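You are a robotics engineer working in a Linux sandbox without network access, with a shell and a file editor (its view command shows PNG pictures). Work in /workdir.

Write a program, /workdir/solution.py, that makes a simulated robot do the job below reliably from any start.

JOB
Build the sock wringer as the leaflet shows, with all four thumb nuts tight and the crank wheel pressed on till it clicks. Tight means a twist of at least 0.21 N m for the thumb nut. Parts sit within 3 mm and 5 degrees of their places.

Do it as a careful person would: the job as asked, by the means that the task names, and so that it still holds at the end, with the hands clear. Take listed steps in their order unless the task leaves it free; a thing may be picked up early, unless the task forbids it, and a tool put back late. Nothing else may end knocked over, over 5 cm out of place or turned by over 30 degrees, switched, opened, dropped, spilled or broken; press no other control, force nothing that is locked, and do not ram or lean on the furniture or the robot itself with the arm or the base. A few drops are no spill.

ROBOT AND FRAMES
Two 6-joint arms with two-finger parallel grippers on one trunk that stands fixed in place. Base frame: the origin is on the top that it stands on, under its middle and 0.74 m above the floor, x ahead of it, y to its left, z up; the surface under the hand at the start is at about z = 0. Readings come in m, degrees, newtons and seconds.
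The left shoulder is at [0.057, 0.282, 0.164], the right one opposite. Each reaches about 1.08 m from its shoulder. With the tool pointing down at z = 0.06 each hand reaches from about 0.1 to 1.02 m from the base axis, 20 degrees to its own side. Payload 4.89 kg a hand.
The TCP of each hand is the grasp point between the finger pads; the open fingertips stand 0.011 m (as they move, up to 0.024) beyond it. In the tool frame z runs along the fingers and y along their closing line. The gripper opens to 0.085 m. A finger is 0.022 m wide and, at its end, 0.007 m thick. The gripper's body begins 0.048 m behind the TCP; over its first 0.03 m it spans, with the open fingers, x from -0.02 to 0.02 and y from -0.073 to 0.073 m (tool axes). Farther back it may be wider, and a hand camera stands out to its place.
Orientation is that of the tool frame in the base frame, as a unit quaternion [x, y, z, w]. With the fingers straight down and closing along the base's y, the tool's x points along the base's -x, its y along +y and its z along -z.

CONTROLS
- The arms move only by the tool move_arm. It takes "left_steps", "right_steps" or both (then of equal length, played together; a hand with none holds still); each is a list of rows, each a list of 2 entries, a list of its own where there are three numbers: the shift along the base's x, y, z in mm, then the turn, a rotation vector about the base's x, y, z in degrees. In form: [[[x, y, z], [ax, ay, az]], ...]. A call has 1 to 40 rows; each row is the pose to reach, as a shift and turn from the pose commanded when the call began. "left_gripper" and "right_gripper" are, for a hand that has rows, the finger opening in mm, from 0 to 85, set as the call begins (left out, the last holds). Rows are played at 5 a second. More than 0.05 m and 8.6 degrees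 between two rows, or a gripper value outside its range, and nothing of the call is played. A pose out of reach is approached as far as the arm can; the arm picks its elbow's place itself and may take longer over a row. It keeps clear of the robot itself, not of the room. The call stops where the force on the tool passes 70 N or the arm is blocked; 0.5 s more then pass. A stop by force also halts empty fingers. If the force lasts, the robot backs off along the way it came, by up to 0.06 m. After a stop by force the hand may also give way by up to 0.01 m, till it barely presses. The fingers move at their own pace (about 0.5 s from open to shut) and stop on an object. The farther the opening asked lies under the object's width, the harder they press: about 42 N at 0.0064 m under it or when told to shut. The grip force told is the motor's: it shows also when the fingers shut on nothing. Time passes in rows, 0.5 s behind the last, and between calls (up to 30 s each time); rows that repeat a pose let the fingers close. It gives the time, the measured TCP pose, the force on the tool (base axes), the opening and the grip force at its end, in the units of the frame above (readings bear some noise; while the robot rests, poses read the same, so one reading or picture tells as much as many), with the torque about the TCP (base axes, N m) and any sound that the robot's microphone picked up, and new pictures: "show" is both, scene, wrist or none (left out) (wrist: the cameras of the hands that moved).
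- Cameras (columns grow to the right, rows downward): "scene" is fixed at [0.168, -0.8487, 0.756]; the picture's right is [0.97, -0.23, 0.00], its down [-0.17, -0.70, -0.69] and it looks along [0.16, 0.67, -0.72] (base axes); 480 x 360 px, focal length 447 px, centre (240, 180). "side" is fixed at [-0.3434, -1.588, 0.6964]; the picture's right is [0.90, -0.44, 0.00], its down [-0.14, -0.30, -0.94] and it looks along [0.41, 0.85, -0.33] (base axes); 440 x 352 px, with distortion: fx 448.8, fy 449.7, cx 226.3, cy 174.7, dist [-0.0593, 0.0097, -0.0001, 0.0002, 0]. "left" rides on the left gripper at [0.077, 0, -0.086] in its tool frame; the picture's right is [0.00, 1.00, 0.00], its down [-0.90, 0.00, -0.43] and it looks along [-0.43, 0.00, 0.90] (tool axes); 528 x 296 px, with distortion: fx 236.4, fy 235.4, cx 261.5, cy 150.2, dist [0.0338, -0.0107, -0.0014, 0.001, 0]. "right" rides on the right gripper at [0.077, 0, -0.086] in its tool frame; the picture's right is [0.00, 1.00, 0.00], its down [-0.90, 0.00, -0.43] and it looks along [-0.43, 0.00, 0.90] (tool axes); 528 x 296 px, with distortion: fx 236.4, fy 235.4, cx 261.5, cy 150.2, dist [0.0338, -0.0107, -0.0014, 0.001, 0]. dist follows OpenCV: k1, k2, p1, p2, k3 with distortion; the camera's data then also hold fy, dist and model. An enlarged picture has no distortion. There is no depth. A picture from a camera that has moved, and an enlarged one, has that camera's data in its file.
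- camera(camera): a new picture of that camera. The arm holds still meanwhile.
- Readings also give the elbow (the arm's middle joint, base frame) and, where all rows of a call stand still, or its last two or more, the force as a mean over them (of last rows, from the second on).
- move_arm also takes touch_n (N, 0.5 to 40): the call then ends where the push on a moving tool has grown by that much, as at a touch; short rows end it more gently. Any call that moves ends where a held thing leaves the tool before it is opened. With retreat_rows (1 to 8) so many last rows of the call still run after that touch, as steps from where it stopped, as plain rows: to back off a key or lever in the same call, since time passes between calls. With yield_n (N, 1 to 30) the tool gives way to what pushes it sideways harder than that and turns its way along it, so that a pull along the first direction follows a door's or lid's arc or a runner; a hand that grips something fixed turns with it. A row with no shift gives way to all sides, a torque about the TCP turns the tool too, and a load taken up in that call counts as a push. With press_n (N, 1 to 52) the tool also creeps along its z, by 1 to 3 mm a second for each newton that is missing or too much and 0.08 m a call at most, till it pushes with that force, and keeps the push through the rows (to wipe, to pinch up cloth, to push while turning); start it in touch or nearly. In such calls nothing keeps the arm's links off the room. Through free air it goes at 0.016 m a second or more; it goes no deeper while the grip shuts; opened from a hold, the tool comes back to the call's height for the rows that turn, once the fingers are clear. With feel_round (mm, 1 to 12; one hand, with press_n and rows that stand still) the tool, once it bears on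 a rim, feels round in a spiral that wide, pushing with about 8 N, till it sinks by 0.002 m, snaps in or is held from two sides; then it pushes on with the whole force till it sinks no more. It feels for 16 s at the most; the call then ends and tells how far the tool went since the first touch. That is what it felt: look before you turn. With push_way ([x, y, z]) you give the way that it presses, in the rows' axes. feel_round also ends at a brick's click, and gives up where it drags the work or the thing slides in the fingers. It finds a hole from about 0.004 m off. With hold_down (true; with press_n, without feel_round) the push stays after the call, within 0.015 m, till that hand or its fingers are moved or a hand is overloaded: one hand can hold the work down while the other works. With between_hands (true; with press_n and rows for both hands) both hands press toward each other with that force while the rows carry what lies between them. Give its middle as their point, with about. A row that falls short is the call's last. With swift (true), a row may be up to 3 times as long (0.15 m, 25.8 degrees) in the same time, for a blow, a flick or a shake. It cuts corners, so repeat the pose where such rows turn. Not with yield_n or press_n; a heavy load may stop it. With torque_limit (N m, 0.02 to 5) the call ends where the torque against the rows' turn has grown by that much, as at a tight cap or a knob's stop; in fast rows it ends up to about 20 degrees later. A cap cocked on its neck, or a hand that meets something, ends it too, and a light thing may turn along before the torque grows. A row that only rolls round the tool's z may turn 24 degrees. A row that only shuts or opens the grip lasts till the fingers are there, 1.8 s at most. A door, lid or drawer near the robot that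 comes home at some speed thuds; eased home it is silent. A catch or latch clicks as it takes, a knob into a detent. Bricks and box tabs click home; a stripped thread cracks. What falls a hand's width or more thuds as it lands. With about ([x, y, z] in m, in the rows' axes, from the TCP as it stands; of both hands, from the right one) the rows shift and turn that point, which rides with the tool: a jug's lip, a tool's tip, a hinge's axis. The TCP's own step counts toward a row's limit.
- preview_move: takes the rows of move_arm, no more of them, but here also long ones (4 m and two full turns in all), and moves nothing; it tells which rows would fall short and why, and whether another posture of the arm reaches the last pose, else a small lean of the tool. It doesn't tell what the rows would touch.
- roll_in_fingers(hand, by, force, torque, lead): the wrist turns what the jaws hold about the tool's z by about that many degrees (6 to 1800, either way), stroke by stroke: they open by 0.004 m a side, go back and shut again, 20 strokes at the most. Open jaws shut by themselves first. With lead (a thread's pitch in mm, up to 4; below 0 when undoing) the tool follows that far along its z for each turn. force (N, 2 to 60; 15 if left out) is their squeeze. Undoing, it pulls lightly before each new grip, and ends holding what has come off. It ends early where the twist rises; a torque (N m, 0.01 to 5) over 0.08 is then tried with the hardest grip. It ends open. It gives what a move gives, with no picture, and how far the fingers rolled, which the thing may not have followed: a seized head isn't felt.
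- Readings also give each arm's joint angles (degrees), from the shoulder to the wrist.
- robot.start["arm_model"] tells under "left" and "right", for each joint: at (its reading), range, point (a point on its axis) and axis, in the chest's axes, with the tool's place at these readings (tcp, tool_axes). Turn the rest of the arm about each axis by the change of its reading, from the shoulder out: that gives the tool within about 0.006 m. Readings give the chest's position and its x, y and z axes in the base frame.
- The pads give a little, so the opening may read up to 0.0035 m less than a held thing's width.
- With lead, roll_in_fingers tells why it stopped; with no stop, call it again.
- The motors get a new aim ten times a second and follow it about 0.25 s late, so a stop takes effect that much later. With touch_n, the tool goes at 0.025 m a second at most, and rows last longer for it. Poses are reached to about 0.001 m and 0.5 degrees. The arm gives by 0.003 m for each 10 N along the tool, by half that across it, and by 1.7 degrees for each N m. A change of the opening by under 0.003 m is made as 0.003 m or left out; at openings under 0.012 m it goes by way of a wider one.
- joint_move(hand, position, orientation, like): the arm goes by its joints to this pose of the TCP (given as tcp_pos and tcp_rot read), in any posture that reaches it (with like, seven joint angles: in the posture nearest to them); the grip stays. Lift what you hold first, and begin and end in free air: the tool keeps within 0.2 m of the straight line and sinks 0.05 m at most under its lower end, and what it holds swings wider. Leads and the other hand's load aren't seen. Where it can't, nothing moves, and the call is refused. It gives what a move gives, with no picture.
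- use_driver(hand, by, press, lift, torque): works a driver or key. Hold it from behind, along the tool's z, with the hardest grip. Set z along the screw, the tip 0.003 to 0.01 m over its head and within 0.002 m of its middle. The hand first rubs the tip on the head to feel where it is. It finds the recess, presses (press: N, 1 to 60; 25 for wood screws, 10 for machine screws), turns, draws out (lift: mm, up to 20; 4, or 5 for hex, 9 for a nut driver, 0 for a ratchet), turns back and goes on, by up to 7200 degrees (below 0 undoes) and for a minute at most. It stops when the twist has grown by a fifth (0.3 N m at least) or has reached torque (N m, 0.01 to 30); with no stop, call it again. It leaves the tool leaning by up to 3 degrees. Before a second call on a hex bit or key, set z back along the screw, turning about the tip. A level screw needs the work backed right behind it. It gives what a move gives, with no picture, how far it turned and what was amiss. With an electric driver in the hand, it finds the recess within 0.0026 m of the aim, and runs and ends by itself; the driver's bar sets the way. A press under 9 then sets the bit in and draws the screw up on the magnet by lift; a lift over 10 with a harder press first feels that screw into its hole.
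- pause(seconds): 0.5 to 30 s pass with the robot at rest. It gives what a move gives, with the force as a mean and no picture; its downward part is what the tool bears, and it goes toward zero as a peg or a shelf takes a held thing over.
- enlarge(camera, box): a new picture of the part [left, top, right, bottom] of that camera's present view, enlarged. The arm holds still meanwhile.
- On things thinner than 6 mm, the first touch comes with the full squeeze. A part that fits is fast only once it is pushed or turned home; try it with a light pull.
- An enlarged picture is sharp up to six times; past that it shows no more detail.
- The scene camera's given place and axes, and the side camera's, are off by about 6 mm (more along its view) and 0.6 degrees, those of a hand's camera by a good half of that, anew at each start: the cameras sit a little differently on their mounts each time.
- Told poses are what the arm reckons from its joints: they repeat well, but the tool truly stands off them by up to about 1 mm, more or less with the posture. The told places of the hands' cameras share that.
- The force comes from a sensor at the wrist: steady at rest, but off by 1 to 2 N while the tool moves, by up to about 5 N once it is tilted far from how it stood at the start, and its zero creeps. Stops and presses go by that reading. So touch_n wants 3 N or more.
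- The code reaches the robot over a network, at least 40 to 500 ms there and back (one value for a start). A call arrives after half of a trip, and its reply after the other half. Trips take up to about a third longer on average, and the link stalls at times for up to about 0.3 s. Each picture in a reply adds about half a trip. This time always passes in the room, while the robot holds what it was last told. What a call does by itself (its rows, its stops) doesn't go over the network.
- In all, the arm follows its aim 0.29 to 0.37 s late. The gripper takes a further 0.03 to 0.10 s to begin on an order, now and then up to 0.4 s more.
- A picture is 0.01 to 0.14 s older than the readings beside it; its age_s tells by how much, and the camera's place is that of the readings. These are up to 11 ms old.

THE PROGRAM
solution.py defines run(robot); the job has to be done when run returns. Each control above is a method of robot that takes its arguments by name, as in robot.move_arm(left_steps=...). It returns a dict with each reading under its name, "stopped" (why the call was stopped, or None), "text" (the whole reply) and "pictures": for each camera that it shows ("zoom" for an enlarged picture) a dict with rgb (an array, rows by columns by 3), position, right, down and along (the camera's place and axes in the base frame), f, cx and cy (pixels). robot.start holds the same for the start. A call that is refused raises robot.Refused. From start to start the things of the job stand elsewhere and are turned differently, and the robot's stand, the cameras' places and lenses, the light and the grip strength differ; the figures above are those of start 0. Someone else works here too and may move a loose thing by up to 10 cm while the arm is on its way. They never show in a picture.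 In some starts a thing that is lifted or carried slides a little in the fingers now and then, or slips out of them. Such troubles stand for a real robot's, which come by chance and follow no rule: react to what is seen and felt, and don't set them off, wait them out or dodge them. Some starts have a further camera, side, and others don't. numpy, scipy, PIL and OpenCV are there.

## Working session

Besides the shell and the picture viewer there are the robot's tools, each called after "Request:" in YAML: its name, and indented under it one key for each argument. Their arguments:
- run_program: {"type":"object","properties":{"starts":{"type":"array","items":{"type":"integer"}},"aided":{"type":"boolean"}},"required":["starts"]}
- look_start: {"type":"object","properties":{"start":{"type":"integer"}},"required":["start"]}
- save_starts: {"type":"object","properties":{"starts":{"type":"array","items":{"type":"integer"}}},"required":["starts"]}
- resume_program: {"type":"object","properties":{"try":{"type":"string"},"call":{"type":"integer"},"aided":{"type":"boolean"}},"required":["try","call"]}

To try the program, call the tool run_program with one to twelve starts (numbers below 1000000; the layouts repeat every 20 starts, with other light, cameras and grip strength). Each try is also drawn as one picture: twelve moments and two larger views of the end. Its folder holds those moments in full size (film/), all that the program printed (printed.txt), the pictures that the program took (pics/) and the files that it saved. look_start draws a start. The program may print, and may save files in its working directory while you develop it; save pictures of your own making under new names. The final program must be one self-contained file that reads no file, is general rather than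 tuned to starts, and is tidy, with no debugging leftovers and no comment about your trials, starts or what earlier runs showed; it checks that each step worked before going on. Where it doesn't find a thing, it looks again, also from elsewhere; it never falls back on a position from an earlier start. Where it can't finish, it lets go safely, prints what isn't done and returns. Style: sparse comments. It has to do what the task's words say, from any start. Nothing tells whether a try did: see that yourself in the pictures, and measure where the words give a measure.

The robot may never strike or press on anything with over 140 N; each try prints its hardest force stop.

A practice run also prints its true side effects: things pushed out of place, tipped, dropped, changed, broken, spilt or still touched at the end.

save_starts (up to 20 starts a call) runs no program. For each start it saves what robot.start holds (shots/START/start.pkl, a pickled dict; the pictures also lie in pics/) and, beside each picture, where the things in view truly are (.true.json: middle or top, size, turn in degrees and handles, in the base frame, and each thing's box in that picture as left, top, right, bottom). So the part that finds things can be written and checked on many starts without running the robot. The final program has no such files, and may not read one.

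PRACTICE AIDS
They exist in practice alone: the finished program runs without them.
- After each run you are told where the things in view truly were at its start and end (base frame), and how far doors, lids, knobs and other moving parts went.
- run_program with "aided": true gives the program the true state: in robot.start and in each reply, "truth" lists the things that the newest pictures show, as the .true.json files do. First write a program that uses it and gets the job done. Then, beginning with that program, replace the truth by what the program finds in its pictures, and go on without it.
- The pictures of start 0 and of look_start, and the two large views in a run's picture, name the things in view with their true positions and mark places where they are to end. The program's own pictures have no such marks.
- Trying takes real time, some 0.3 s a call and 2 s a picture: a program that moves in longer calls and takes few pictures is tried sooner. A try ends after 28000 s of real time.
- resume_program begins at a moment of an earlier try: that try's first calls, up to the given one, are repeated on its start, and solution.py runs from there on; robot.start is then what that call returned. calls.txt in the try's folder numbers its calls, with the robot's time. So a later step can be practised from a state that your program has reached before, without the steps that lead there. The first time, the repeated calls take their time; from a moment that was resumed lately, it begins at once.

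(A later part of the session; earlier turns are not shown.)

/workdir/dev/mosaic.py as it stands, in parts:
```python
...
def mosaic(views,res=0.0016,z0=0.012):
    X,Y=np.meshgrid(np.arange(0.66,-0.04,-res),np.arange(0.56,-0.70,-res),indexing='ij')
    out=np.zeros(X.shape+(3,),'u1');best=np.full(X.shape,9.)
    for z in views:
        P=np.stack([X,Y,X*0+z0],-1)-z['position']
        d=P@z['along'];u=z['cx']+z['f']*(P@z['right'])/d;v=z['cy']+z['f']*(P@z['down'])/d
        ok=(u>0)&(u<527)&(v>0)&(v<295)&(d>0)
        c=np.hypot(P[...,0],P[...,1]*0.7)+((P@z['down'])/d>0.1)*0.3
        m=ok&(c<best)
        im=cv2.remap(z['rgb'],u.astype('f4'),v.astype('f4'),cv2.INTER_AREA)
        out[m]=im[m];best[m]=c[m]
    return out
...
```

```bash
cd /workdir; mkdir -p src; cat > src/a_geometry.py <<'E'
"""Builds the sock wringer: finds each part by fitting its model to the hand cameras'
pictures, plans a clear grasp, sets the part in its place and checks that it sits."""
import itertools
from dataclasses import dataclass, field

import cv2
import numpy as np
from scipy import ndimage
from scipy.spatial.transform import Rotation

cv2.setNumThreads(1)

MM = 0.001
EX, EY, EZ = np.eye(3)


class Failure(Exception):
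    """A step did not work."""


# ---------------------------------------------------------------- poses

def unit(v):
    v = np.asarray(v, float)
    return v / np.maximum(np.linalg.norm(v, axis=-1, keepdims=True), 1e-12)


def pose(rot=None, at=(0, 0, 0)):
    T = np.eye(4)
    if rot is not None:
        T[:3, :3] = rot
    T[:3, 3] = at
    return T


def rotation(vector):
    return cv2.Rodrigues(np.asarray(vector, float))[0]


def rotvec(R):
    return Rotation.from_matrix(R[:3, :3]).as_rotvec()


def turn(axis, degrees):
    return pose(rotation(unit(axis) * np.radians(degrees)))


def shift(x=0.0, y=0.0, z=0.0):
    return pose(at=(x, y, z))


def inv(T):
    return pose(T[:3, :3].T, -T[:3, :3].T @ T[:3, 3])


def apply(T, points):
    return np.asarray(points) @ T[:3, :3].T + T[:3, 3]


def moved(T, by):
    return pose(T[:3, :3], T[:3, 3] + by)


def placed(T, at):
    return pose(T[:3, :3], at)


def nudged(T, step):
    """T shifted by step[:3] and turned about its own origin by step[3:]."""
    return pose(rotation(step[3:]) @ T[:3, :3], T[:3, 3] + step[:3])


def blend(A, B, t):
    return nudged(A, t * np.r_[B[:3, 3] - A[:3, 3], rotvec(B @ inv(A))])


def distance(A, B):
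    return float(np.linalg.norm(A[:3, 3] - B[:3, 3]))


def angle(a, b):
    return float(np.degrees(np.arccos(np.clip(unit(a) @ unit(b), -1, 1))))


def twist(A, B):
    trace = np.sum(A[:3, :3] * B[:3, :3])
    return float(np.degrees(np.arccos(np.clip((trace - 1) / 2, -1, 1))))


def heading(v):
    return float(np.degrees(np.arctan2(v[1], v[0])))


def aligning(a, b):
    """The least turn that takes direction a to direction b."""
    axis = np.cross(a, b)
    if np.linalg.norm(axis) < 1e-9:
        axis = np.cross(a, EX if abs(unit(a)[0]) < 0.9 else EY)
    return turn(axis, angle(a, b))


def frame(y, z, at=(0, 0, 0)):
    z = unit(z)
    y = unit(y - z * (z @ y))
    return pose(np.column_stack([np.cross(y, z), y, z]), at)


DOWN = frame(EY, -EZ)

E
cat > src/b_shapes.py <<'E'
# ---------------------------------------------------------------- models of the parts

class Shape:
    """Boxes and upright cylinders, with the edges that show in a picture. Built in mm."""

    def __init__(self, step):
        self.step = step
        self.boxes, self.drums, self.outlines = [], [], []
        self.rows, self.skin_rows = [], []

    def line(self, a, b, n1, n2=None, weight=1.0):
        a, b = np.array(a, float), np.array(b, float)
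        count = max(2, round(np.linalg.norm(b - a) / self.step))
        n2 = n1 if n2 is None else n2
        for t in (np.arange(count) + 0.5) / count:
            self.rows.append([*(a + t * (b - a)) * MM, *unit(b - a), *n1, *n2, weight])

    def ring(self, centre, radius, face, wall=True, weight=1.0):
        count = max(14, round(2 * np.pi * radius / self.step))
        for a in np.arange(count) * 2 * np.pi / count:
            out = np.array([np.cos(a), np.sin(a), 0])
            self.rows.append([*(centre + radius * out) * MM, *np.cross(EZ, out), *face * EZ,
                              *(out if wall else face * EZ), weight])

    def box(self, centre, size, edges=True, weight=1.0, skin=True):
        centre, half = np.array(centre, float), np.array(size, float) / 2
        self.boxes.append((centre * MM, half * MM))
        axes = np.eye(3)
        for i, j, k in ((0, 1, 2), (1, 2, 0), (2, 0, 1)):
            for s, t in itertools.product((-1, 1), repeat=2):
                mid = centre + s * half * axes[j] + t * half * axes[k]
                if edges:
                    self.line(mid - half * axes[i], mid + half * axes[i], s * axes[j], t * axes[k], weight)
            if skin:
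                for s, u, v in itertools.product((-1, 1), self.spread(half[j]), self.spread(half[k])):
                    point = centre + s * half * axes[i] + u * axes[j] + v * axes[k]
                    self.skin_rows.append([*point * MM, *s * axes[i]])

    def drum(self, x, y, z0, z1, radius, rims=(True, True), weight=1.0, skin=True, sides=True):
        self.drums.append((np.array([x, y, (z0 + z1) / 2]) * MM, radius * MM, (z1 - z0) / 2 * MM))
        for z, face, drawn in ((z0, -1, rims[0]), (z1, 1, rims[1])):
            if drawn:
                self.ring(np.array([x, y, z]), radius, face, weight=weight)
        if sides:
            self.outline(x, y, z0, z1, radius, radius, weight)
        if skin:
            for a in np.radians(np.arange(0, 360, 30)):
                out = np.array([np.cos(a), np.sin(a), 0])
                for z in self.spread((z1 - z0) / 2):
                    self.skin_rows.append([*([x, y, (z0 + z1) / 2 + z] + radius * out) * MM, *out])
                for (z, face), r in itertools.product(((z0, -1), (z1, 1)), (0.6, 0.8)):
                    self.skin_rows.append([*([x, y, z] + r * radius * out) * MM, *face * EZ])

    def outline(self, x, y, z0, z1, r0, r1, weight=1.0):
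        count = max(2, round((z1 - z0) / self.step))
        for t in (np.arange(count) + 0.5) / count:
            self.outlines.append([x * MM, y * MM, (z0 + t * (z1 - z0)) * MM, (r0 + t * (r1 - r0)) * MM,
                                  (r1 - r0) / (z1 - z0), weight])

    def holes(self, places, half_height, radius, weight=1.0):
        for (x, y), face in itertools.product(places, (-1, 1)):
            self.ring(np.array([x, y, face * half_height]), radius, face, wall=False, weight=weight)

    def spread(self, half):
        count = max(2, round(half / self.step))
        return ((np.arange(count) + 0.5) / count * 2 - 1) * half

    def done(self, spacing=3 * MM):
        self.rows = np.array(self.rows).reshape(-1, 13)
        self.outlines = np.array(self.outlines).reshape(-1, 6)
        skin = np.array(self.skin_rows).reshape(-1, 6)
        self.skin, self.skin_normals = skin[:, :3], skin[:, 3:]
        cloud = []
        for centre, half in self.boxes:
            grid = np.stack(np.meshgrid(*[np.linspace(-h, h, int(2 * h / spacing) + 2) for h in half]), -1)
            grid = grid.reshape(-1, 3)
            cloud.append(centre + grid[(np.abs(grid) > half - 1e-6).any(1)])
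        for centre, radius, half in self.drums:
            heights = np.linspace(-half, half, int(2 * half / spacing) + 2)
            radii = np.linspace(0, radius, int(radius / spacing) + 2)[:-1]
            for r, z in [(radius, z) for z in heights] + list(itertools.product(radii, (-half, half))):
                a = np.linspace(0, 2 * np.pi, int(2 * np.pi * r / spacing) + 2, endpoint=False)
                cloud.append(centre + np.column_stack([r * np.cos(a), r * np.sin(a), np.full(len(a), z)]))
        self.cloud = np.vstack(cloud)
        self.reach = np.linalg.norm(self.cloud, axis=1).max()
        return self

    def depth(self, points):
        """Signed distance of points (own frame) from the surface."""
        best = np.full(points.shape[:-1], np.inf)
        for centre, half in self.boxes:
            q = np.abs(points - centre) - half
            best = np.minimum(best, np.linalg.norm(np.maximum(q, 0), axis=-1) + np.minimum(q.max(-1), 0))
        for centre, radius, half in self.drums:
            p = points - centre
            r, z = np.hypot(p[..., 0], p[..., 1]) - radius, np.abs(p[..., 2]) - half
            best = np.minimum(best, np.hypot(np.maximum(r, 0), np.maximum(z, 0)) + np.minimum(np.maximum(r, z), 0))
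        return best

    def hides(self, points, eye, grow):
        """Which points (own frame) are hidden from the eye by this shape, grown by a margin."""
        ray = eye - points
        ray = np.where(np.abs(ray) < 1e-9, 1e-9, ray)
        hidden = np.zeros(len(points), bool)
        for centre, half in self.boxes:
            a, b = (centre - half - grow - points) / ray, (centre + half + grow - points) / ray
            hidden |= np.maximum(np.minimum(a, b).max(1), 0) < np.minimum(np.maximum(a, b).min(1), 1)
        for centre, radius, half in self.drums:
            p = points - centre
            qa = ray[:, 0] ** 2 + ray[:, 1] ** 2
            mid = -(p[:, 0] * ray[:, 0] + p[:, 1] * ray[:, 1]) / qa
            square = mid ** 2 - (p[:, 0] ** 2 + p[:, 1] ** 2 - (radius + grow) ** 2) / qa
            root = np.sqrt(np.maximum(square, 0))
            a, b = (-half - grow - p[:, 2]) / ray[:, 2], (half + grow - p[:, 2]) / ray[:, 2]
            near = np.maximum(np.maximum(np.minimum(a, b), mid - root), 0)
            hidden |= near < np.minimum(np.minimum(np.maximum(a, b), mid + root), 1)
        return hidden

    def edges(self, eye):
        """Points, tangents and weights of the edges seen from the eye, and the way out at the outline."""
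        rows = self.rows
        sight = unit(eye - rows[:, :3])
        f1, f2 = np.sum(sight * rows[:, 6:9], 1), np.sum(sight * rows[:, 9:12], 1)
        seen = np.maximum(f1, f2) > 0.06
        outer = np.minimum(f1, f2) < 0
        out = (rows[:, 6:9] + rows[:, 9:12]) * outer[:, None]
        # An inner edge right beside the outline can't be told from it.
        seen &= outer | (np.minimum(f1, f2) > 0.1)
        found = [np.column_stack([rows[:, :6], out, rows[:, 12]])[seen]]
        lines = self.outlines
        if len(lines):
            away = eye - lines[:, :3]
            span = np.hypot(away[:, 0], away[:, 1])
            ratio = (lines[:, 3] + lines[:, 4] * away[:, 2]) / np.maximum(span, 1e-9)
            seen = (np.abs(ratio) < 0.9) & (span > 0.2 * np.abs(away[:, 2]))
            for side in (-1, 1):
                a = np.arctan2(away[:, 1], away[:, 0]) + side * np.arccos(np.clip(ratio, -1, 1))
                out = np.column_stack([np.cos(a), np.sin(a), 0 * a])
                found.append(np.column_stack([lines[:, :3] + lines[:, 3:4] * out,
                                              unit(EZ + lines[:, 4:5] * out), out, lines[:, 5]])[seen])
        found = np.vstack(found)
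        found = found[~self.hides(found[:, :3], eye, -0.3 * MM)]
        return found[:, :3], found[:, 3:6], found[:, 6:9], found[:, 9]


STUD_X, STUD_Y, STUD_TOP, DECK = 80, 29, 139, 12


def make_base():
    s = Shape(5)
    s.box((0, 0, DECK / 2), (220, 110, DECK))
    for x, y in itertools.product((-STUD_X, STUD_X), (-STUD_Y, STUD_Y)):
        s.drum(x, y, DECK, STUD_TOP, 3, rims=(False, False), skin=False, sides=False)
        s.outline(x, y, DECK + 5, STUD_TOP - 8, 3, 3, 0.4)
    for x, y in itertools.product((-50, 50), (-31, 31)):
        s.box((x, y, DECK + 1.5), (20, 3, 3), edges=False, skin=False)
    return s.done()


def make_block():
    s = Shape(3)
    top = 18.5
    s.box((0, 0, -6), (80, 18, 25), edges=False)
    for side in (-1, 1):
        s.box((side * 23, 0, 0), (34, 18, 37), edges=False)
        for face in (-1, 1):
            y, out = face * 9, face * EY
            s.line((side * 6.5, y, top), (side * 40, y, top), out, EZ)
            s.line((side * 40, y, -top), (side * 40, y, top), out, side * EX)
            s.line((side * 40, -9, face * top), (side * 40, 9, face * top), face * EZ, side * EX)
            s.line((0, y, -top), (side * 40, y, -top), out, -EZ)
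            s.line((side * 4.4, y, top - 7.5), (side * 4.4, y, top - 2.5), out)
            for a, b in ((0, 45), (45, 90)):
                s.line(*[(side * 4.4 * np.sin(t), y, top - 7.5 - 4.4 * np.cos(t)) for t in np.radians([a, b])], out)
        s.line((side * 6.5, -9, top), (side * 6.5, 9, top), EZ, weight=0.5)
    s.holes([(-STUD_Y, 0), (STUD_Y, 0)], top, 3.6)
    return s.done()


def make_plate():
    s = Shape(3)
    s.box((0, 0, 0), (80, 18, 10))
    s.holes([(-STUD_Y, 0), (STUD_Y, 0)], 5, 3.6)
    return s.done()


def make_bush(radius, height, bore):
    s = Shape(2)
    s.drum(0, 0, -height / 2, height / 2, radius)
    s.holes([(0, 0)], height / 2, bore)
    return s.done()


def make_roller(driven):
    s = Shape(4)
    s.drum(0, 0, -69, 69, 18)
    s.drum(0, 0, -91, 107 if driven else 91, 4, rims=(False, False), skin=False)
    for z, face in ((-91, -1), (107 if driven else 91, 1)):
        s.ring(np.array([0, 0, z]), 3, face, weight=0.5)
    if driven:
        s.drum(0, 0, 92, 95, 7, skin=False)
    return s.done()


def make_bridge():
    s = Shape(4)
    for side in (-1, 1):
        s.box((side * STUD_X, 0, 0), (18, 80, 10))
        for face in (-1, 1):
            s.line((-71, side * 11, face * 5), (71, side * 11, face * 5), side * EY, face * EZ)
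    s.box((0, 0, 0), (150, 22, 10), edges=False)
    s.box((0, 0, 11), (100, 16, 12), edges=False)
    s.holes(list(itertools.product((-STUD_X, STUD_X), (-STUD_Y, STUD_Y))), 5, 3.6)
    return s.done()


def make_tray():
    s = Shape(4)
    s.box((0, 0, 0), (128, 56, 10), edges=False)
    for side, face in itertools.product((-1, 1), repeat=2):
        s.line((-58, side * 28, face * 5), (58, side * 28, face * 5), side * EY, face * EZ)
        s.line((side * 64, -22, face * 5), (side * 64, 22, face * 5), side * EX, face * EZ)
    return s.done()


def make_crank():
    s = Shape(3)
    s.drum(0, 0, -6, 6, 27)
    s.drum(0, 0, -20, -6, 10, rims=(True, False))
    s.drum(19, 0, 6, 28, 6, rims=(False, False), skin=False, sides=False)
    s.outline(19, 0, 6, 26, 5, 6.3)
    return s.done()


SHAPES = {
    "base": make_base(), "tray": make_tray(), "block": make_block(), "plate": make_plate(),
    "lower roller": make_roller(False), "drive roller": make_roller(True), "bridge": make_bridge(),
    "spring": make_bush(9, 16, 3.6), "nut": make_bush(13.6, 15, 3.3), "crank": make_crank(),
}

E
cat > src/c_fit.py <<'E'
# ---------------------------------------------------------------- pictures and model fitting

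class View:
    """An undistorted picture with its camera; `covers` lists the (shape, pose) of the hand in it."""

    def __init__(self, picture, mount, covers=()):
        self.rgb = np.asarray(picture["rgb"])
        self.f, self.centre = float(picture["f"]), np.array([picture["cx"], picture["cy"]], float) - 0.5
        self.told = frame(np.array(picture["down"], float), picture["along"], picture["position"])
        self.pose = self.told @ mount
        self.covers = list(covers)
        self.blurs = {}

    @property
    def eye(self):
        return self.pose[:3, 3]

    def local(self, points):
        return (points - self.eye) @ self.pose[:3, :3]

    def pixels(self, local):
        return self.centre + self.f * local[..., :2] / np.maximum(local[..., 2:], 1e-3)

    def project(self, points):
        return self.pixels(self.local(points))

    def ground(self, pixels, height):
        rays = np.column_stack([(pixels - self.centre) / self.f, np.ones(len(pixels))]) @ self.pose[:3, :3].T
        return self.eye + rays * ((height - self.eye[2]) / np.minimum(rays[:, 2], -1e-3))[:, None]

    def inside(self, pixels, margin=2):
        size = np.array(self.rgb.shape[1::-1])
        return ((pixels > margin) & (pixels < size - 1 - margin)).all(-1)

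    def blurred(self, sigma):
        level = max(0, round(2 * np.log2(max(sigma, 0.7) / 0.7)))
        if level not in self.blurs:
            self.blurs[level] = cv2.GaussianBlur(self.rgb.astype(np.float32), (0, 0), 0.7 * 2 ** (level / 2))
        return self.blurs[level]

    def unhidden(self, points, others):
        keep = np.ones(len(points), bool)
        if not len(points):
            return keep
        middle = points.mean(0)
        size = np.linalg.norm(points - middle, axis=1).max()
        sight = self.eye - middle
        for shape, T in [*others, *self.covers]:
            along = np.clip((T[:3, 3] - middle) @ sight / (sight @ sight), 0, 1)
            if np.linalg.norm(middle + along * sight - T[:3, 3]) < size + shape.reach:
                back = inv(T)
                keep &= ~shape.hides(apply(back, points), apply(back, self.eye), 0.4 * MM)
        return keep

    def outline(self, shape, T, others=()):
        """The visible edge points of a shape: own frame, pixel, normal in the picture, outward, weight."""
        own, tangents, out, weights = shape.edges(apply(inv(T), self.eye))
        points = apply(T, own)
        local = self.local(points)
        pixels = self.pixels(local)
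        along = self.project(points + tangents @ T[:3, :3].T * MM) - pixels
        keep = (local[:, 2] > 0.02) & (np.linalg.norm(along, axis=1) > 0.15 * self.f * MM / np.abs(local[:, 2]))
        keep &= self.inside(pixels)
        keep[keep] = self.unhidden(points[keep], others)
        normals = unit(along[:, ::-1] * (1, -1))
        outward = np.sum((self.project(points + out @ T[:3, :3].T * MM) - pixels) * normals, 1)
        normals[outward < 0] *= -1
        return own[keep], pixels[keep], normals[keep], (np.abs(outward) > 1e-9)[keep], weights[keep]


def sample(image, pixels):
    flat = pixels.reshape(len(pixels), -1, 2).astype(np.float32)
    values = cv2.remap(image, flat[..., 0], flat[..., 1], cv2.INTER_LINEAR, borderMode=cv2.BORDER_REPLICATE)
    return values.reshape(pixels.shape[:-1] + image.shape[2:])


def find_edges(view, pixels, normals, reach):
    """For each point the offset along its normal to the likeliest edge, and that edge's strength (0..1)."""
    step = max(0.6, reach / 7)
    count = max(3, int(np.ceil(reach / step))) + 2
    offsets = np.arange(-count, count + 1) * step
    tangents = normals[:, ::-1] * (1, -1)
    grid = (pixels[:, None, None] + offsets[None, :, None, None] * normals[:, None, None]
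            + np.array([-1, 0, 1])[None, None, :, None] * max(1.5, step) * tangents[:, None, None])
    values = sample(view.blurred(0.8 * step), grid)
    profile = values.mean(2)
    slope = np.linalg.norm(profile[:, 2:] - profile[:, :-2], axis=-1) / max(1.0, 1.6 * min(step, 1.0))
    across = np.linalg.norm(values[:, 1:-1, 2] - values[:, 1:-1, 0], axis=-1) * step / max(1.5, step)
    floor = 2.0 + 0.035 * profile[:, 1:-1].mean(-1)
    strength = slope ** 2 / (slope ** 2 + floor ** 2 + 2 * across ** 2)
    before, here, after = slope[:, :-2], slope[:, 1:-1], slope[:, 2:]
    peaks = (here >= before) & (here > after)
    nearness = np.exp(-0.5 * (offsets[2:-2] / max(0.8 * reach, 1.5)) ** 2)
    merit = peaks * strength[:, 1:-1] * (here + 1) ** 0.3 * nearness
    rows, best = np.arange(len(pixels)), merit.argmax(1)
    a, b, c = before[rows, best], here[rows, best], after[rows, best]
    fine = np.clip(0.5 * (a - c) / np.minimum(a - 2 * b + c, -1e-6), -0.5, 0.5)
    return offsets[2:-2][best] + fine * step, strength[:, 1:-1][rows, best] * peaks[rows, best]


def match(view, shape, T, others, reach):
    """Pairs the shape's edge points with edges of the picture, at most `reach` metres off."""
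    own, pixels, normals, _, weights = view.outline(shape, T, others)
    if len(own) < 4:
        return None
    scale = view.f / np.median(view.local(apply(T, own))[:, 2])
    offsets, strength = find_edges(view, pixels, normals, reach * scale)
    return dict(view=view, own=own, normals=normals, goal=np.sum(pixels * normals, 1) + offsets,
                strength=strength, weights=weights, scale=scale)


def misfit(m, T):
    """Residuals (m) of a match, with their slopes for a nudge of the shape and of the camera."""
    view = m["view"]
    points = apply(T, m["own"])
    local = view.local(points)
    residuals = (np.sum(view.pixels(local) * m["normals"], 1) - m["goal"]) / m["scale"]
    g = np.column_stack([m["normals"], -np.sum(m["normals"] * local[:, :2], 1) / local[:, 2]])
    g *= view.f / local[:, 2:] / m["scale"]
    world = g @ view.pose[:3, :3].T
    return residuals, np.hstack([world, np.cross(points - T[:3, 3], world)]), -np.hstack([g, np.cross(local, g)])


def trust(m, residuals, reach):
    spread = max(0.35 * reach, 0.7 / m["scale"])
    noise = 0.1 * MM + 0.6 / m["scale"]
    return m["weights"] * m["strength"] / (1 + (residuals / spread) ** 2) ** 2 / noise ** 2


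@dataclass
class Fit:
    pose: np.ndarray
    support: float = 0.0
    count: int = 0
    colour: float = 0.0

    @property
    def score(self):
        return self.support + 0.6 * self.colour


def stiffness(shifts, turns, axes=None):
    """A prior's weights from its spreads (mm, degrees) along the given axes."""
    spread = np.r_[np.broadcast_to(shifts, 3) * MM, np.radians(np.broadcast_to(turns, 3))]
    basis = np.kron(np.eye(2), np.eye(3) if axes is None else axes[:3, :3])
    return basis @ np.diag(spread ** -2.0) @ basis.T


LOOSE = stiffness(3, 8)
FLAT = stiffness((5, 5, 0.2), (0.02, 0.02, 5))


def fit(shape, start, views, others=(), reaches=(3, 2, 1.2, 0.7, 0.5), prior=LOOSE, anchor=None):
    """Draws the shape's pose to the edges in the views, from coarse to fine."""
    T = start
    anchor = start if anchor is None else anchor
    for reach in np.array(reaches) * MM:
        matches = [m for m in (match(v, shape, T, others, reach) for v in views) if m]
        for _ in range(3):
            H, b = prior.copy(), prior @ np.r_[T[:3, 3] - anchor[:3, 3], rotvec(T @ inv(anchor))]
            for m in matches:
                residuals, J, _ = misfit(m, T)
                weighted = J.T * trust(m, residuals, reach)
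                H += weighted @ J
                b += weighted @ residuals
            T = nudged(T, -np.linalg.solve(H, b))
    return judge(shape, T, views, others)


def judge(shape, T, views, others=()):
    """The share of the shape's visible edges that the pictures bear out."""
    good = total = count = 0
    for view in views:
        m = match(view, shape, T, others, 0.8 * MM)
        if m:
            residuals = misfit(m, T)[0]
            slack = 0.25 * MM + 0.5 / m["scale"]
            good += np.sum(m["weights"] * m["strength"] * np.exp(-0.5 * (residuals / slack) ** 2))
            total += m["weights"].sum()
            count += len(residuals)
    return Fit(T, good / max(total, 8.0), count)


def calibrate(base, views, others=()):
    """The camera's true seat on its mount, and the base's pose, from views of the base."""
    mount, T = np.eye(4), base
    loose = stiffness(4, 0.5)
    for reach in np.array([7, 6, 5, 4, 3, 2, 1.2, 0.8, 0.6, 0.5]) * MM:
        for view in views:
            view.pose = view.told @ mount
        matches = [m for m in (match(v, SHAPES["base"], T, others, reach) for v in views) if m]
        for _ in range(3):
            H, b = np.zeros((12, 12)), np.zeros(12)
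            H[:6, :6], H[6:, 6:] = stiffness((20, 20, 0.02), (0.01, 0.01, 5)), loose
            b[:6] = H[:6, :6] @ np.r_[T[:3, 3] - base[:3, 3], rotvec(T @ inv(base))]
            b[6:] = loose @ np.r_[mount[:3, 3], rotvec(mount)]
            for m in matches:
                residuals, J, C = misfit(m, T)
                J = np.hstack([J, C])
                weighted = J.T * trust(m, residuals, reach) * 0.2
                H += weighted @ J
                b += weighted @ residuals
            step = -np.linalg.solve(H, b)
            T, mount = nudged(T, step[:6]), mount @ nudged(np.eye(4), step[6:])
            for view in views:
                view.pose = view.told @ mount
    return mount, judge(SHAPES["base"], T, views, others)

E
cat > dev/lib.py <<'E'
import glob,pickle,os,sys,time
os.environ.setdefault('OMP_NUM_THREADS','1');os.environ.setdefault('OPENBLAS_NUM_THREADS','1')
for _f in sorted(glob.glob('/workdir/src/*.py')): exec(compile(open(_f).read(),_f,'exec'))
from PIL import Image
np.set_printoptions(precision=4,suppress=True,linewidth=160)
def load(f): return pickle.load(open(f,'rb'))
def draw(view,items,scale=2,others=(),crop=None,gamma=0.8):
    im=cv2.resize(view.rgb,None,fx=scale,fy=scale,interpolation=cv2.INTER_CUBIC)
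    im=(255*(im/255.)**gamma).astype('u1')
    for it in items:
        shape,T=it[:2]; col=it[2] if len(it)>2 else (0,255,255)
        _,px,n,o,w=view.outline(shape,T,[o for o in others if o[1] is not T])
        for p,nn in zip(px,n):
            q=(p+0.5)*scale-0.5; t=np.array([nn[1],-nn[0]])*1.5
            cv2.line(im,tuple(((q-t)*16).astype(int)),tuple(((q+t)*16).astype(int)),col,1,cv2.LINE_AA,4)
    return im
def sheet(ims,out,cols=2,labels=None):
    w=max(i.shape[1] for i in ims);h=max(i.shape[0] for i in ims)
    W=np.zeros((h*((len(ims)+cols-1)//cols),w*cols,3),'u1')
    for k,im in enumerate(ims):
        im=np.ascontiguousarray(im)
        if labels: cv2.putText(im,str(labels[k]),(3,14),0,0.5,(255,255,0),1,cv2.LINE_AA)
        W[(k//cols)*h:(k//cols)*h+im.shape[0],(k%cols)*w:(k%cols)*w+im.shape[1]]=im
    Image.fromarray(W).save(out)
def show(T): return '%s ypr%s'%(np.round(T[:3,3]*1000,2),np.round(Rotation.from_matrix(T[:3,:3]).as_euler('ZYX',degrees=True),2))
E
cat > dev/t1.py <<'E'
exec(open('/workdir/dev/lib.py').read())
d='runs/009_start0/'
views=[View(load(d+f'cal{i}.pkl'),np.eye(4)) for i in range(9)]
B=shift(0.34,-0.141)@turn(EZ,-83)
t=time.time();mount,F=calibrate(B,views);print(time.time()-t)
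print(show(mount),show(F.pose),F.support)
for v in views:
    f=fit(SHAPES['base'],F.pose,[v],reaches=(1.5,1,.6,.5)); g=fit(SHAPES['base'],F.pose,[v],reaches=(1.5,1,.6,.5),prior=FLAT)
    print(show(f.pose),round(f.support,2),show(g.pose),round(g.support,2))
pickle.dump((mount,F.pose),open('data/mount0.pkl','wb'))
vs=[views[1],views[7]]+[View(load(d+f'rib{i}.pkl'),mount) for i in range(3)]
sheet([draw(v,[(SHAPES['base'],F.pose)],1.7) for v in vs],'pics/a.png')
E
python3 dev/t1.py
```

```text
0.2452244758605957
[-1.53  5.5   1.08] ypr[-0.06  0.03  0.41] [ 340.   -141.37    0.  ] ypr[-82.66   0.    -0.  ] 0.551388661948646
[ 339.36 -141.49    0.76] ypr[-82.68   0.09  -0.37] 0.7 [ 339.4  -141.37    0.21] ypr[-82.72   0.    -0.  ] 0.63
[ 339.48 -141.8     1.71] ypr[-82.73  -0.4   -0.68] 0.59 [ 340.64 -141.03    0.03] ypr[-82.57  -0.    -0.  ] 0.57
[ 340.07 -142.09    0.53] ypr[-82.76   0.41   0.17] 0.68 [ 339.98 -142.06    0.02] ypr[-82.75   0.     0.  ] 0.69
[ 341.12 -140.84    3.08] ypr[-82.65   0.1    0.64] 0.8 [ 340.53 -141.95    0.14] ypr[-82.96  -0.    -0.  ] 0.72
[ 340.05 -141.76    1.54] ypr[-82.65   0.2   -0.1 ] 0.58 [ 340.16 -142.66    0.12] ypr[-82.58  -0.    -0.  ] 0.56
[ 339.75 -141.77    0.75] ypr[-82.67  -0.17  -0.3 ] 0.55 [ 339.99 -141.56   -0.01] ypr[-82.66   0.    -0.  ] 0.55
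[ 339.82 -141.1     0.05] ypr[-82.4   -0.67  -0.47] 0.65 [ 339.92 -141.25   -0.08] ypr[-82.57  -0.    -0.  ] 0.64
[ 339.95 -141.92    1.49] ypr[-82.78  -0.36  -0.16] 0.64 [ 339.66 -141.09    0.07] ypr[-82.84   0.    -0.  ] 0.61
[ 339.85 -141.03   -0.78] ypr[-82.83   0.65  -0.21] 0.73 [ 340.07 -140.87   -0.07] ypr[-82.58   0.    -0.  ] 0.65
```

View /workdir/pics/a.png

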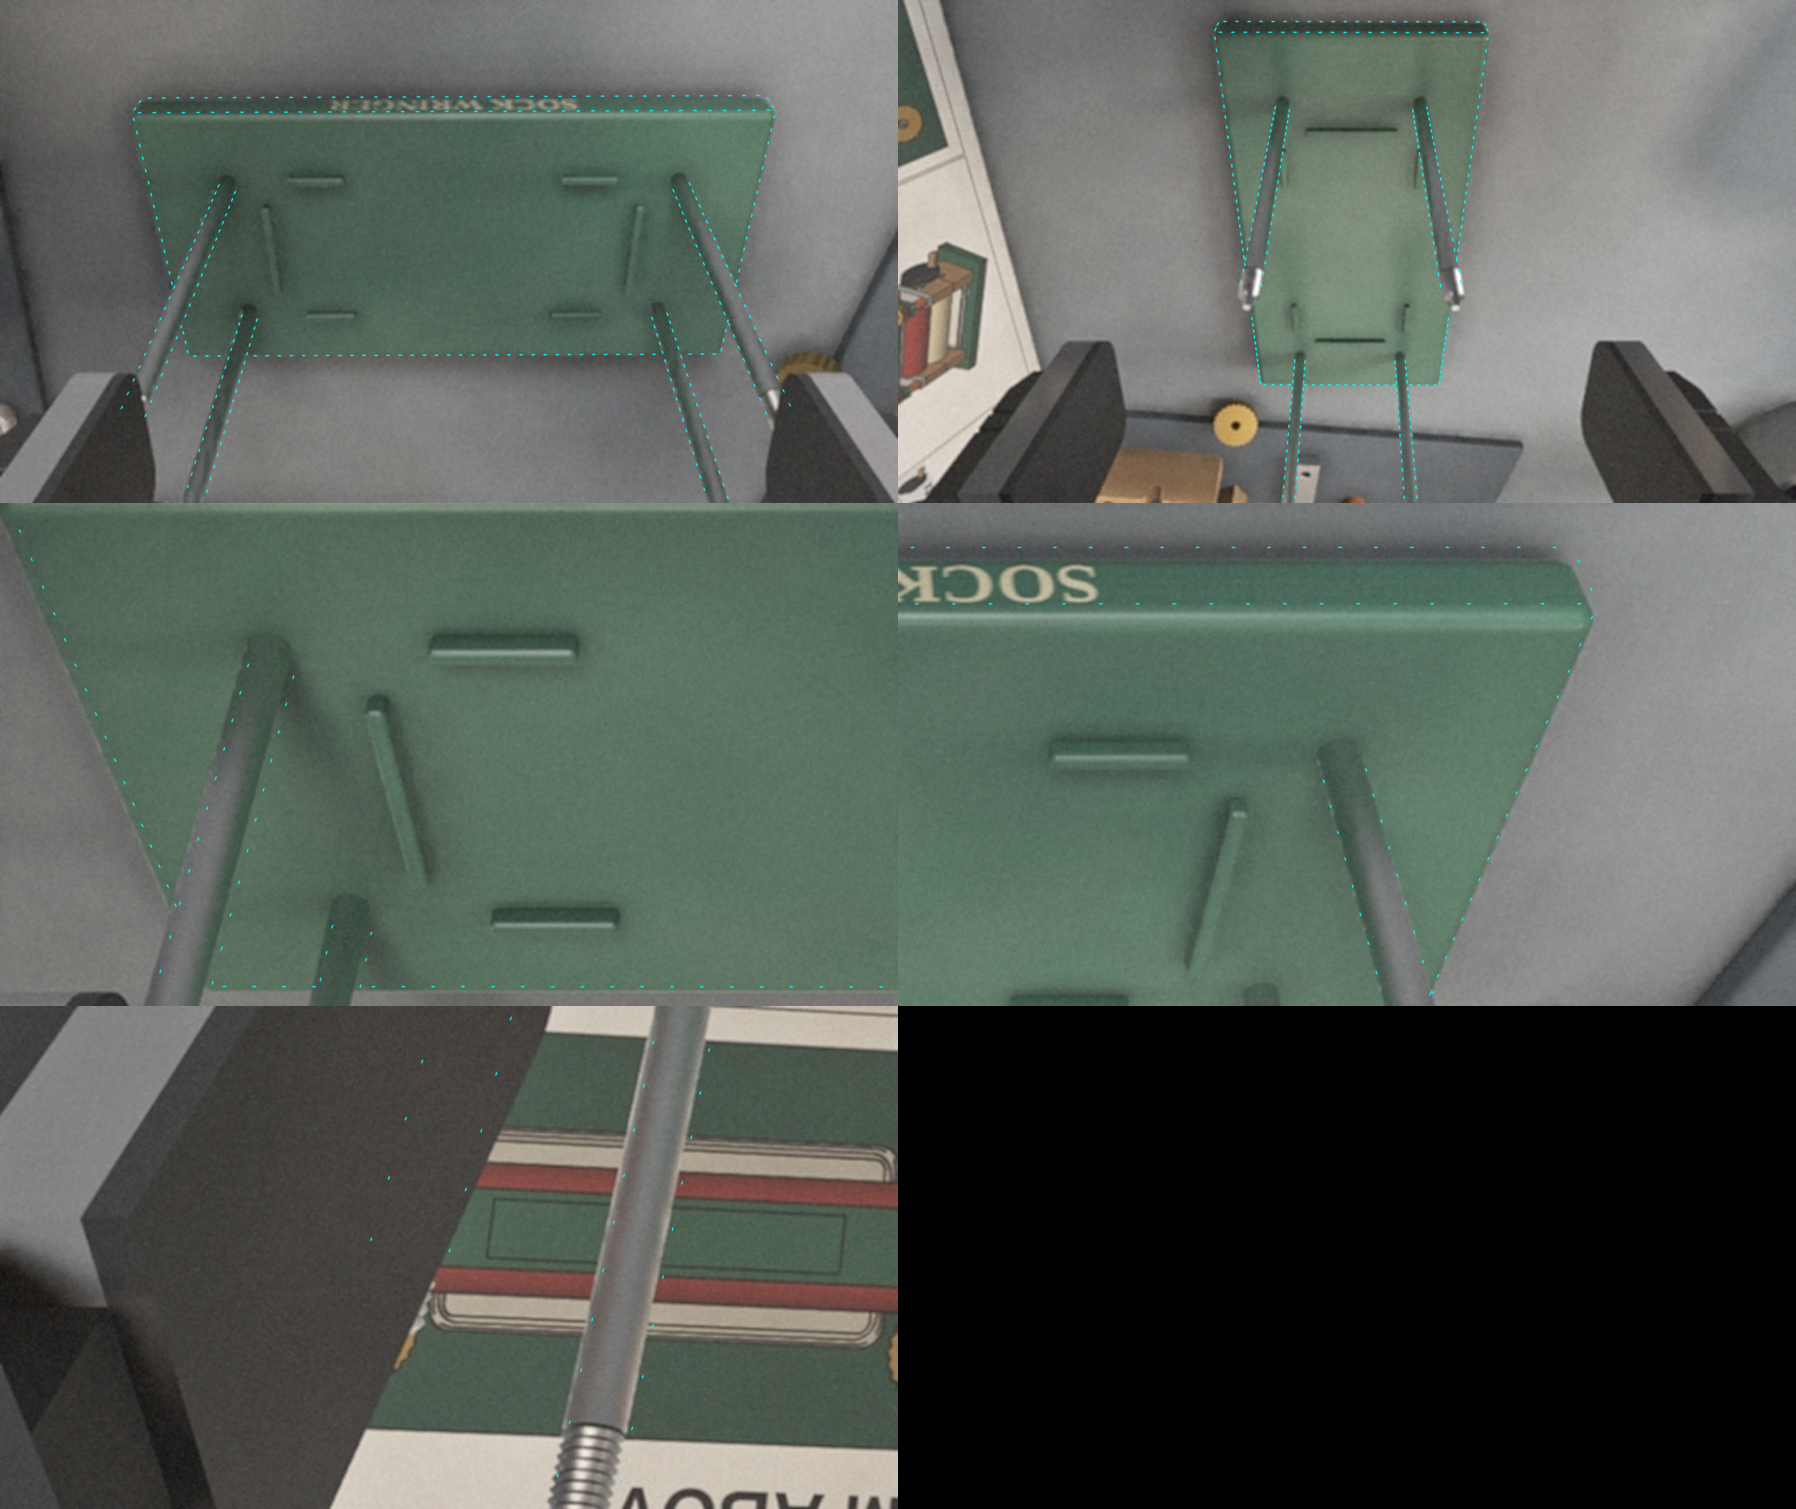

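```bash
cd /workdir; python3 - <<'E'
import re
s=open('src/b_shapes.py').read()
s=s.replace('''    def line(self, a, b, n1, n2=None, weight=1.0):''','''    def line(self, a, b, n1, n2=None, weight=1.0, fillet=0.0):''')
s=s.replace('''*n1, *n2, weight])''','''*n1, *n2, weight, fillet * MM])''')
s=s.replace('''    def ring(self, centre, radius, face, wall=True, weight=1.0):''','''    def ring(self, centre, radius, face, wall=True, weight=1.0, fillet=0.0):''')
s=s.replace('''*(out if wall else face * EZ), weight])''','''*(out if wall else face * EZ), weight, fillet * MM])''')
s=s.replace('''edges=True, weight=1.0, skin=True):''','''edges=True, skin=True, fillet=0.0):''')
s=s.replace('''                    self.line(mid - half * axes[i], mid + half * axes[i], s * axes[j], t * axes[k], weight)''','''                    run = (half[i] - fillet) * axes[i]
                    self.line(mid - run, mid + run, s * axes[j], t * axes[k], fillet=fillet)''')
s=s.replace('''rims=(True, True), weight=1.0, skin=True, sides=True):''','''rims=(True, True), skin=True, sides=True, fillet=0.0):''')
s=s.replace('''radius, face, weight=weight)
        if sides:
            self.outline(x, y, z0, z1, radius, radius, weight)''','''radius, face, fillet=fillet)
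        if sides:
            self.outline(x, y, z0 + fillet, z1 - fillet, radius, radius)''')
s=s.replace("reshape(-1, 13)","reshape(-1, 14)")
s=s.replace('''        out = (rows[:, 6:9] + rows[:, 9:12]) * outer[:, None]
''','''        both = rows[:, 6:9] + rows[:, 9:12]
        out = unit(np.cross(rows[:, 3:6], sight))
        out *= (np.sign(np.sum(out * both, 1)) * outer)[:, None]
        points = rows[:, :3] + rows[:, 13:] * (np.where(outer[:, None], out, unit(both)) - both)
        weights = rows[:, 12] * np.where(outer | (rows[:, 13] < 0.6 * MM), 1, 0.15)
''')
s=s.replace('''found = [np.column_stack([rows[:, :6], out, rows[:, 12]])[seen]]''','''found = [np.column_stack([points, rows[:, 3:6], out, weights, rows[:, 13]])[seen]]''')
s=s.replace('''unit(EZ + lines[:, 4:5] * out), out, lines[:, 5]])[seen])''','''unit(EZ + lines[:, 4:5] * out), out, lines[:, 5], 0 * a])[seen])''')
s=s.replace('''found = found[~self.hides(found[:, :3], eye, -0.3 * MM)]''','''found = found[~self.hides(found[:, :3] + found[:, 10:] * unit(found[:, :3] * 0 + found[:, 6:9]), eye, -0.3 * MM)]''')
s=s.replace('''        found = found[~self.hides(found[:, :3] + found[:, 10:] * unit(found[:, :3] * 0 + found[:, 6:9]), eye, -0.3 * MM)]''','''        found = found[~self.hides(found[:, 10:], eye, -0.3 * MM)]''')
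s=s.replace("out, weights, rows[:, 13]])[seen]]","out, weights, rows[:, :3]])[seen]]")
s=s.replace('''                found.append(np.column_stack([lines[:, :3] + lines[:, 3:4] * out,
                                              unit(EZ + lines[:, 4:5] * out), out, lines[:, 5], 0 * a])[seen])''','''                points = lines[:, :3] + lines[:, 3:4] * out
                found.append(np.column_stack([points, unit(EZ + lines[:, 4:5] * out), out, lines[:, 5], points])[seen])''')
open('src/b_shapes.py','w').write(s)
E
cat > dev/t2.py <<'E'
exec(open('/workdir/dev/lib.py').read())
from scipy.optimize import minimize
d='runs/009_start0/'
views=[View(load(d+f'cal{i}.pkl'),np.eye(4)) for i in range(9)]+[View(load(d+f'rib{i}.pkl'),np.eye(4)) for i in range(3)]
def mk(L,W,H,r,sx,sy,sr):
    s=Shape(5); s.box((0,0,H/2),(L,W,H),fillet=r)
    for x,y in itertools.product((-sx,sx),(-sy,sy)):
        s.drum(x,y,H,139,sr,rims=(False,False),skin=False,sides=False); s.outline(x,y,H+5,120,sr,sr,0.6)
    return s.done(0.02)
B=shift(0.34,-0.141)@turn(EZ,-83)
f0=[v.f for v in views]; c0=[v.centre.copy() for v in views]
def ev(p,verbose=False):
    SHAPES['base']=mk(*p[:7])
    for v,f,c in zip(views,f0,c0): v.f=f*(1+p[7]/100); v.centre=c+p[8]
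    mount,F=calibrate(B,views)
    if verbose: print(p,show(mount),show(F.pose),F.support)
    return F.support
p=np.array([220,110,12,2,80,29,3,0,0.]); best=ev(p,True)
for step in (1,1,.5,.25):
    for i in range(9):
        for sg in (1,-1):
            while True:
                q=p.copy(); q[i]+=sg*step*(0.5 if i>=4 else 1); s=ev(q)
                if s>best+1e-3: best,p=s,q
                else: break
    ev(p,True)
ims=[cv2.resize(views[i].rgb,None,fx=1.2,fy=1.2) for i in (3,8)]
S=load('data/survey1.pkl')['views']
for z in S:
    v=View(z,np.eye(4)); px=v.project(np.array([0.389-0.055,-0.146,0.006]))
    if v.inside(px,20): ims.append(cv2.resize(v.rgb,None,fx=1.2,fy=1.2))
sheet(ims,'pics/a.png',3)
E
python3 dev/t2.py
```

```text
[220. 110.  12.   2.  80.  29.   3.   0.   0.] [-1.64  2.89  4.44] ypr[0.08 0.05 0.05] [ 340.23 -141.76    0.  ] ypr[-82.79  -0.     0.  ] 0.5676854536577992
[222. 111.  14.   4.  80.  29.   3.   0.   0.] [-1.84  4.92  2.23] ypr[-0.03  0.1   0.24] [ 340.01 -141.81    0.  ] ypr[-82.71  -0.     0.  ] 0.6392365031600502
[222.  111.   15.    4.   80.5  29.    3.    0.5   0. ] [-1.69  4.23 -0.55] ypr[-0.01  0.07  0.09] [ 340.04 -141.8     0.  ] ypr[-82.75  -0.     0.  ] 0.656061983877657
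[222.   111.    15.     4.    80.5   29.25   2.75   0.75   0.  ] [-1.81  4.11 -1.53] ypr[0.   0.09 0.07] [ 340.03 -141.76    0.  ] ypr[-82.75  -0.     0.  ] 0.6662357576792941
[222.25 111.    15.25   4.    80.5   29.25   2.75   0.75   0.  ] [-1.82  4.24 -2.01] ypr[-0.04  0.09  0.08] [ 340.04 -141.78    0.  ] ypr[-82.73  -0.    -0.  ] 0.6697213103343589
```

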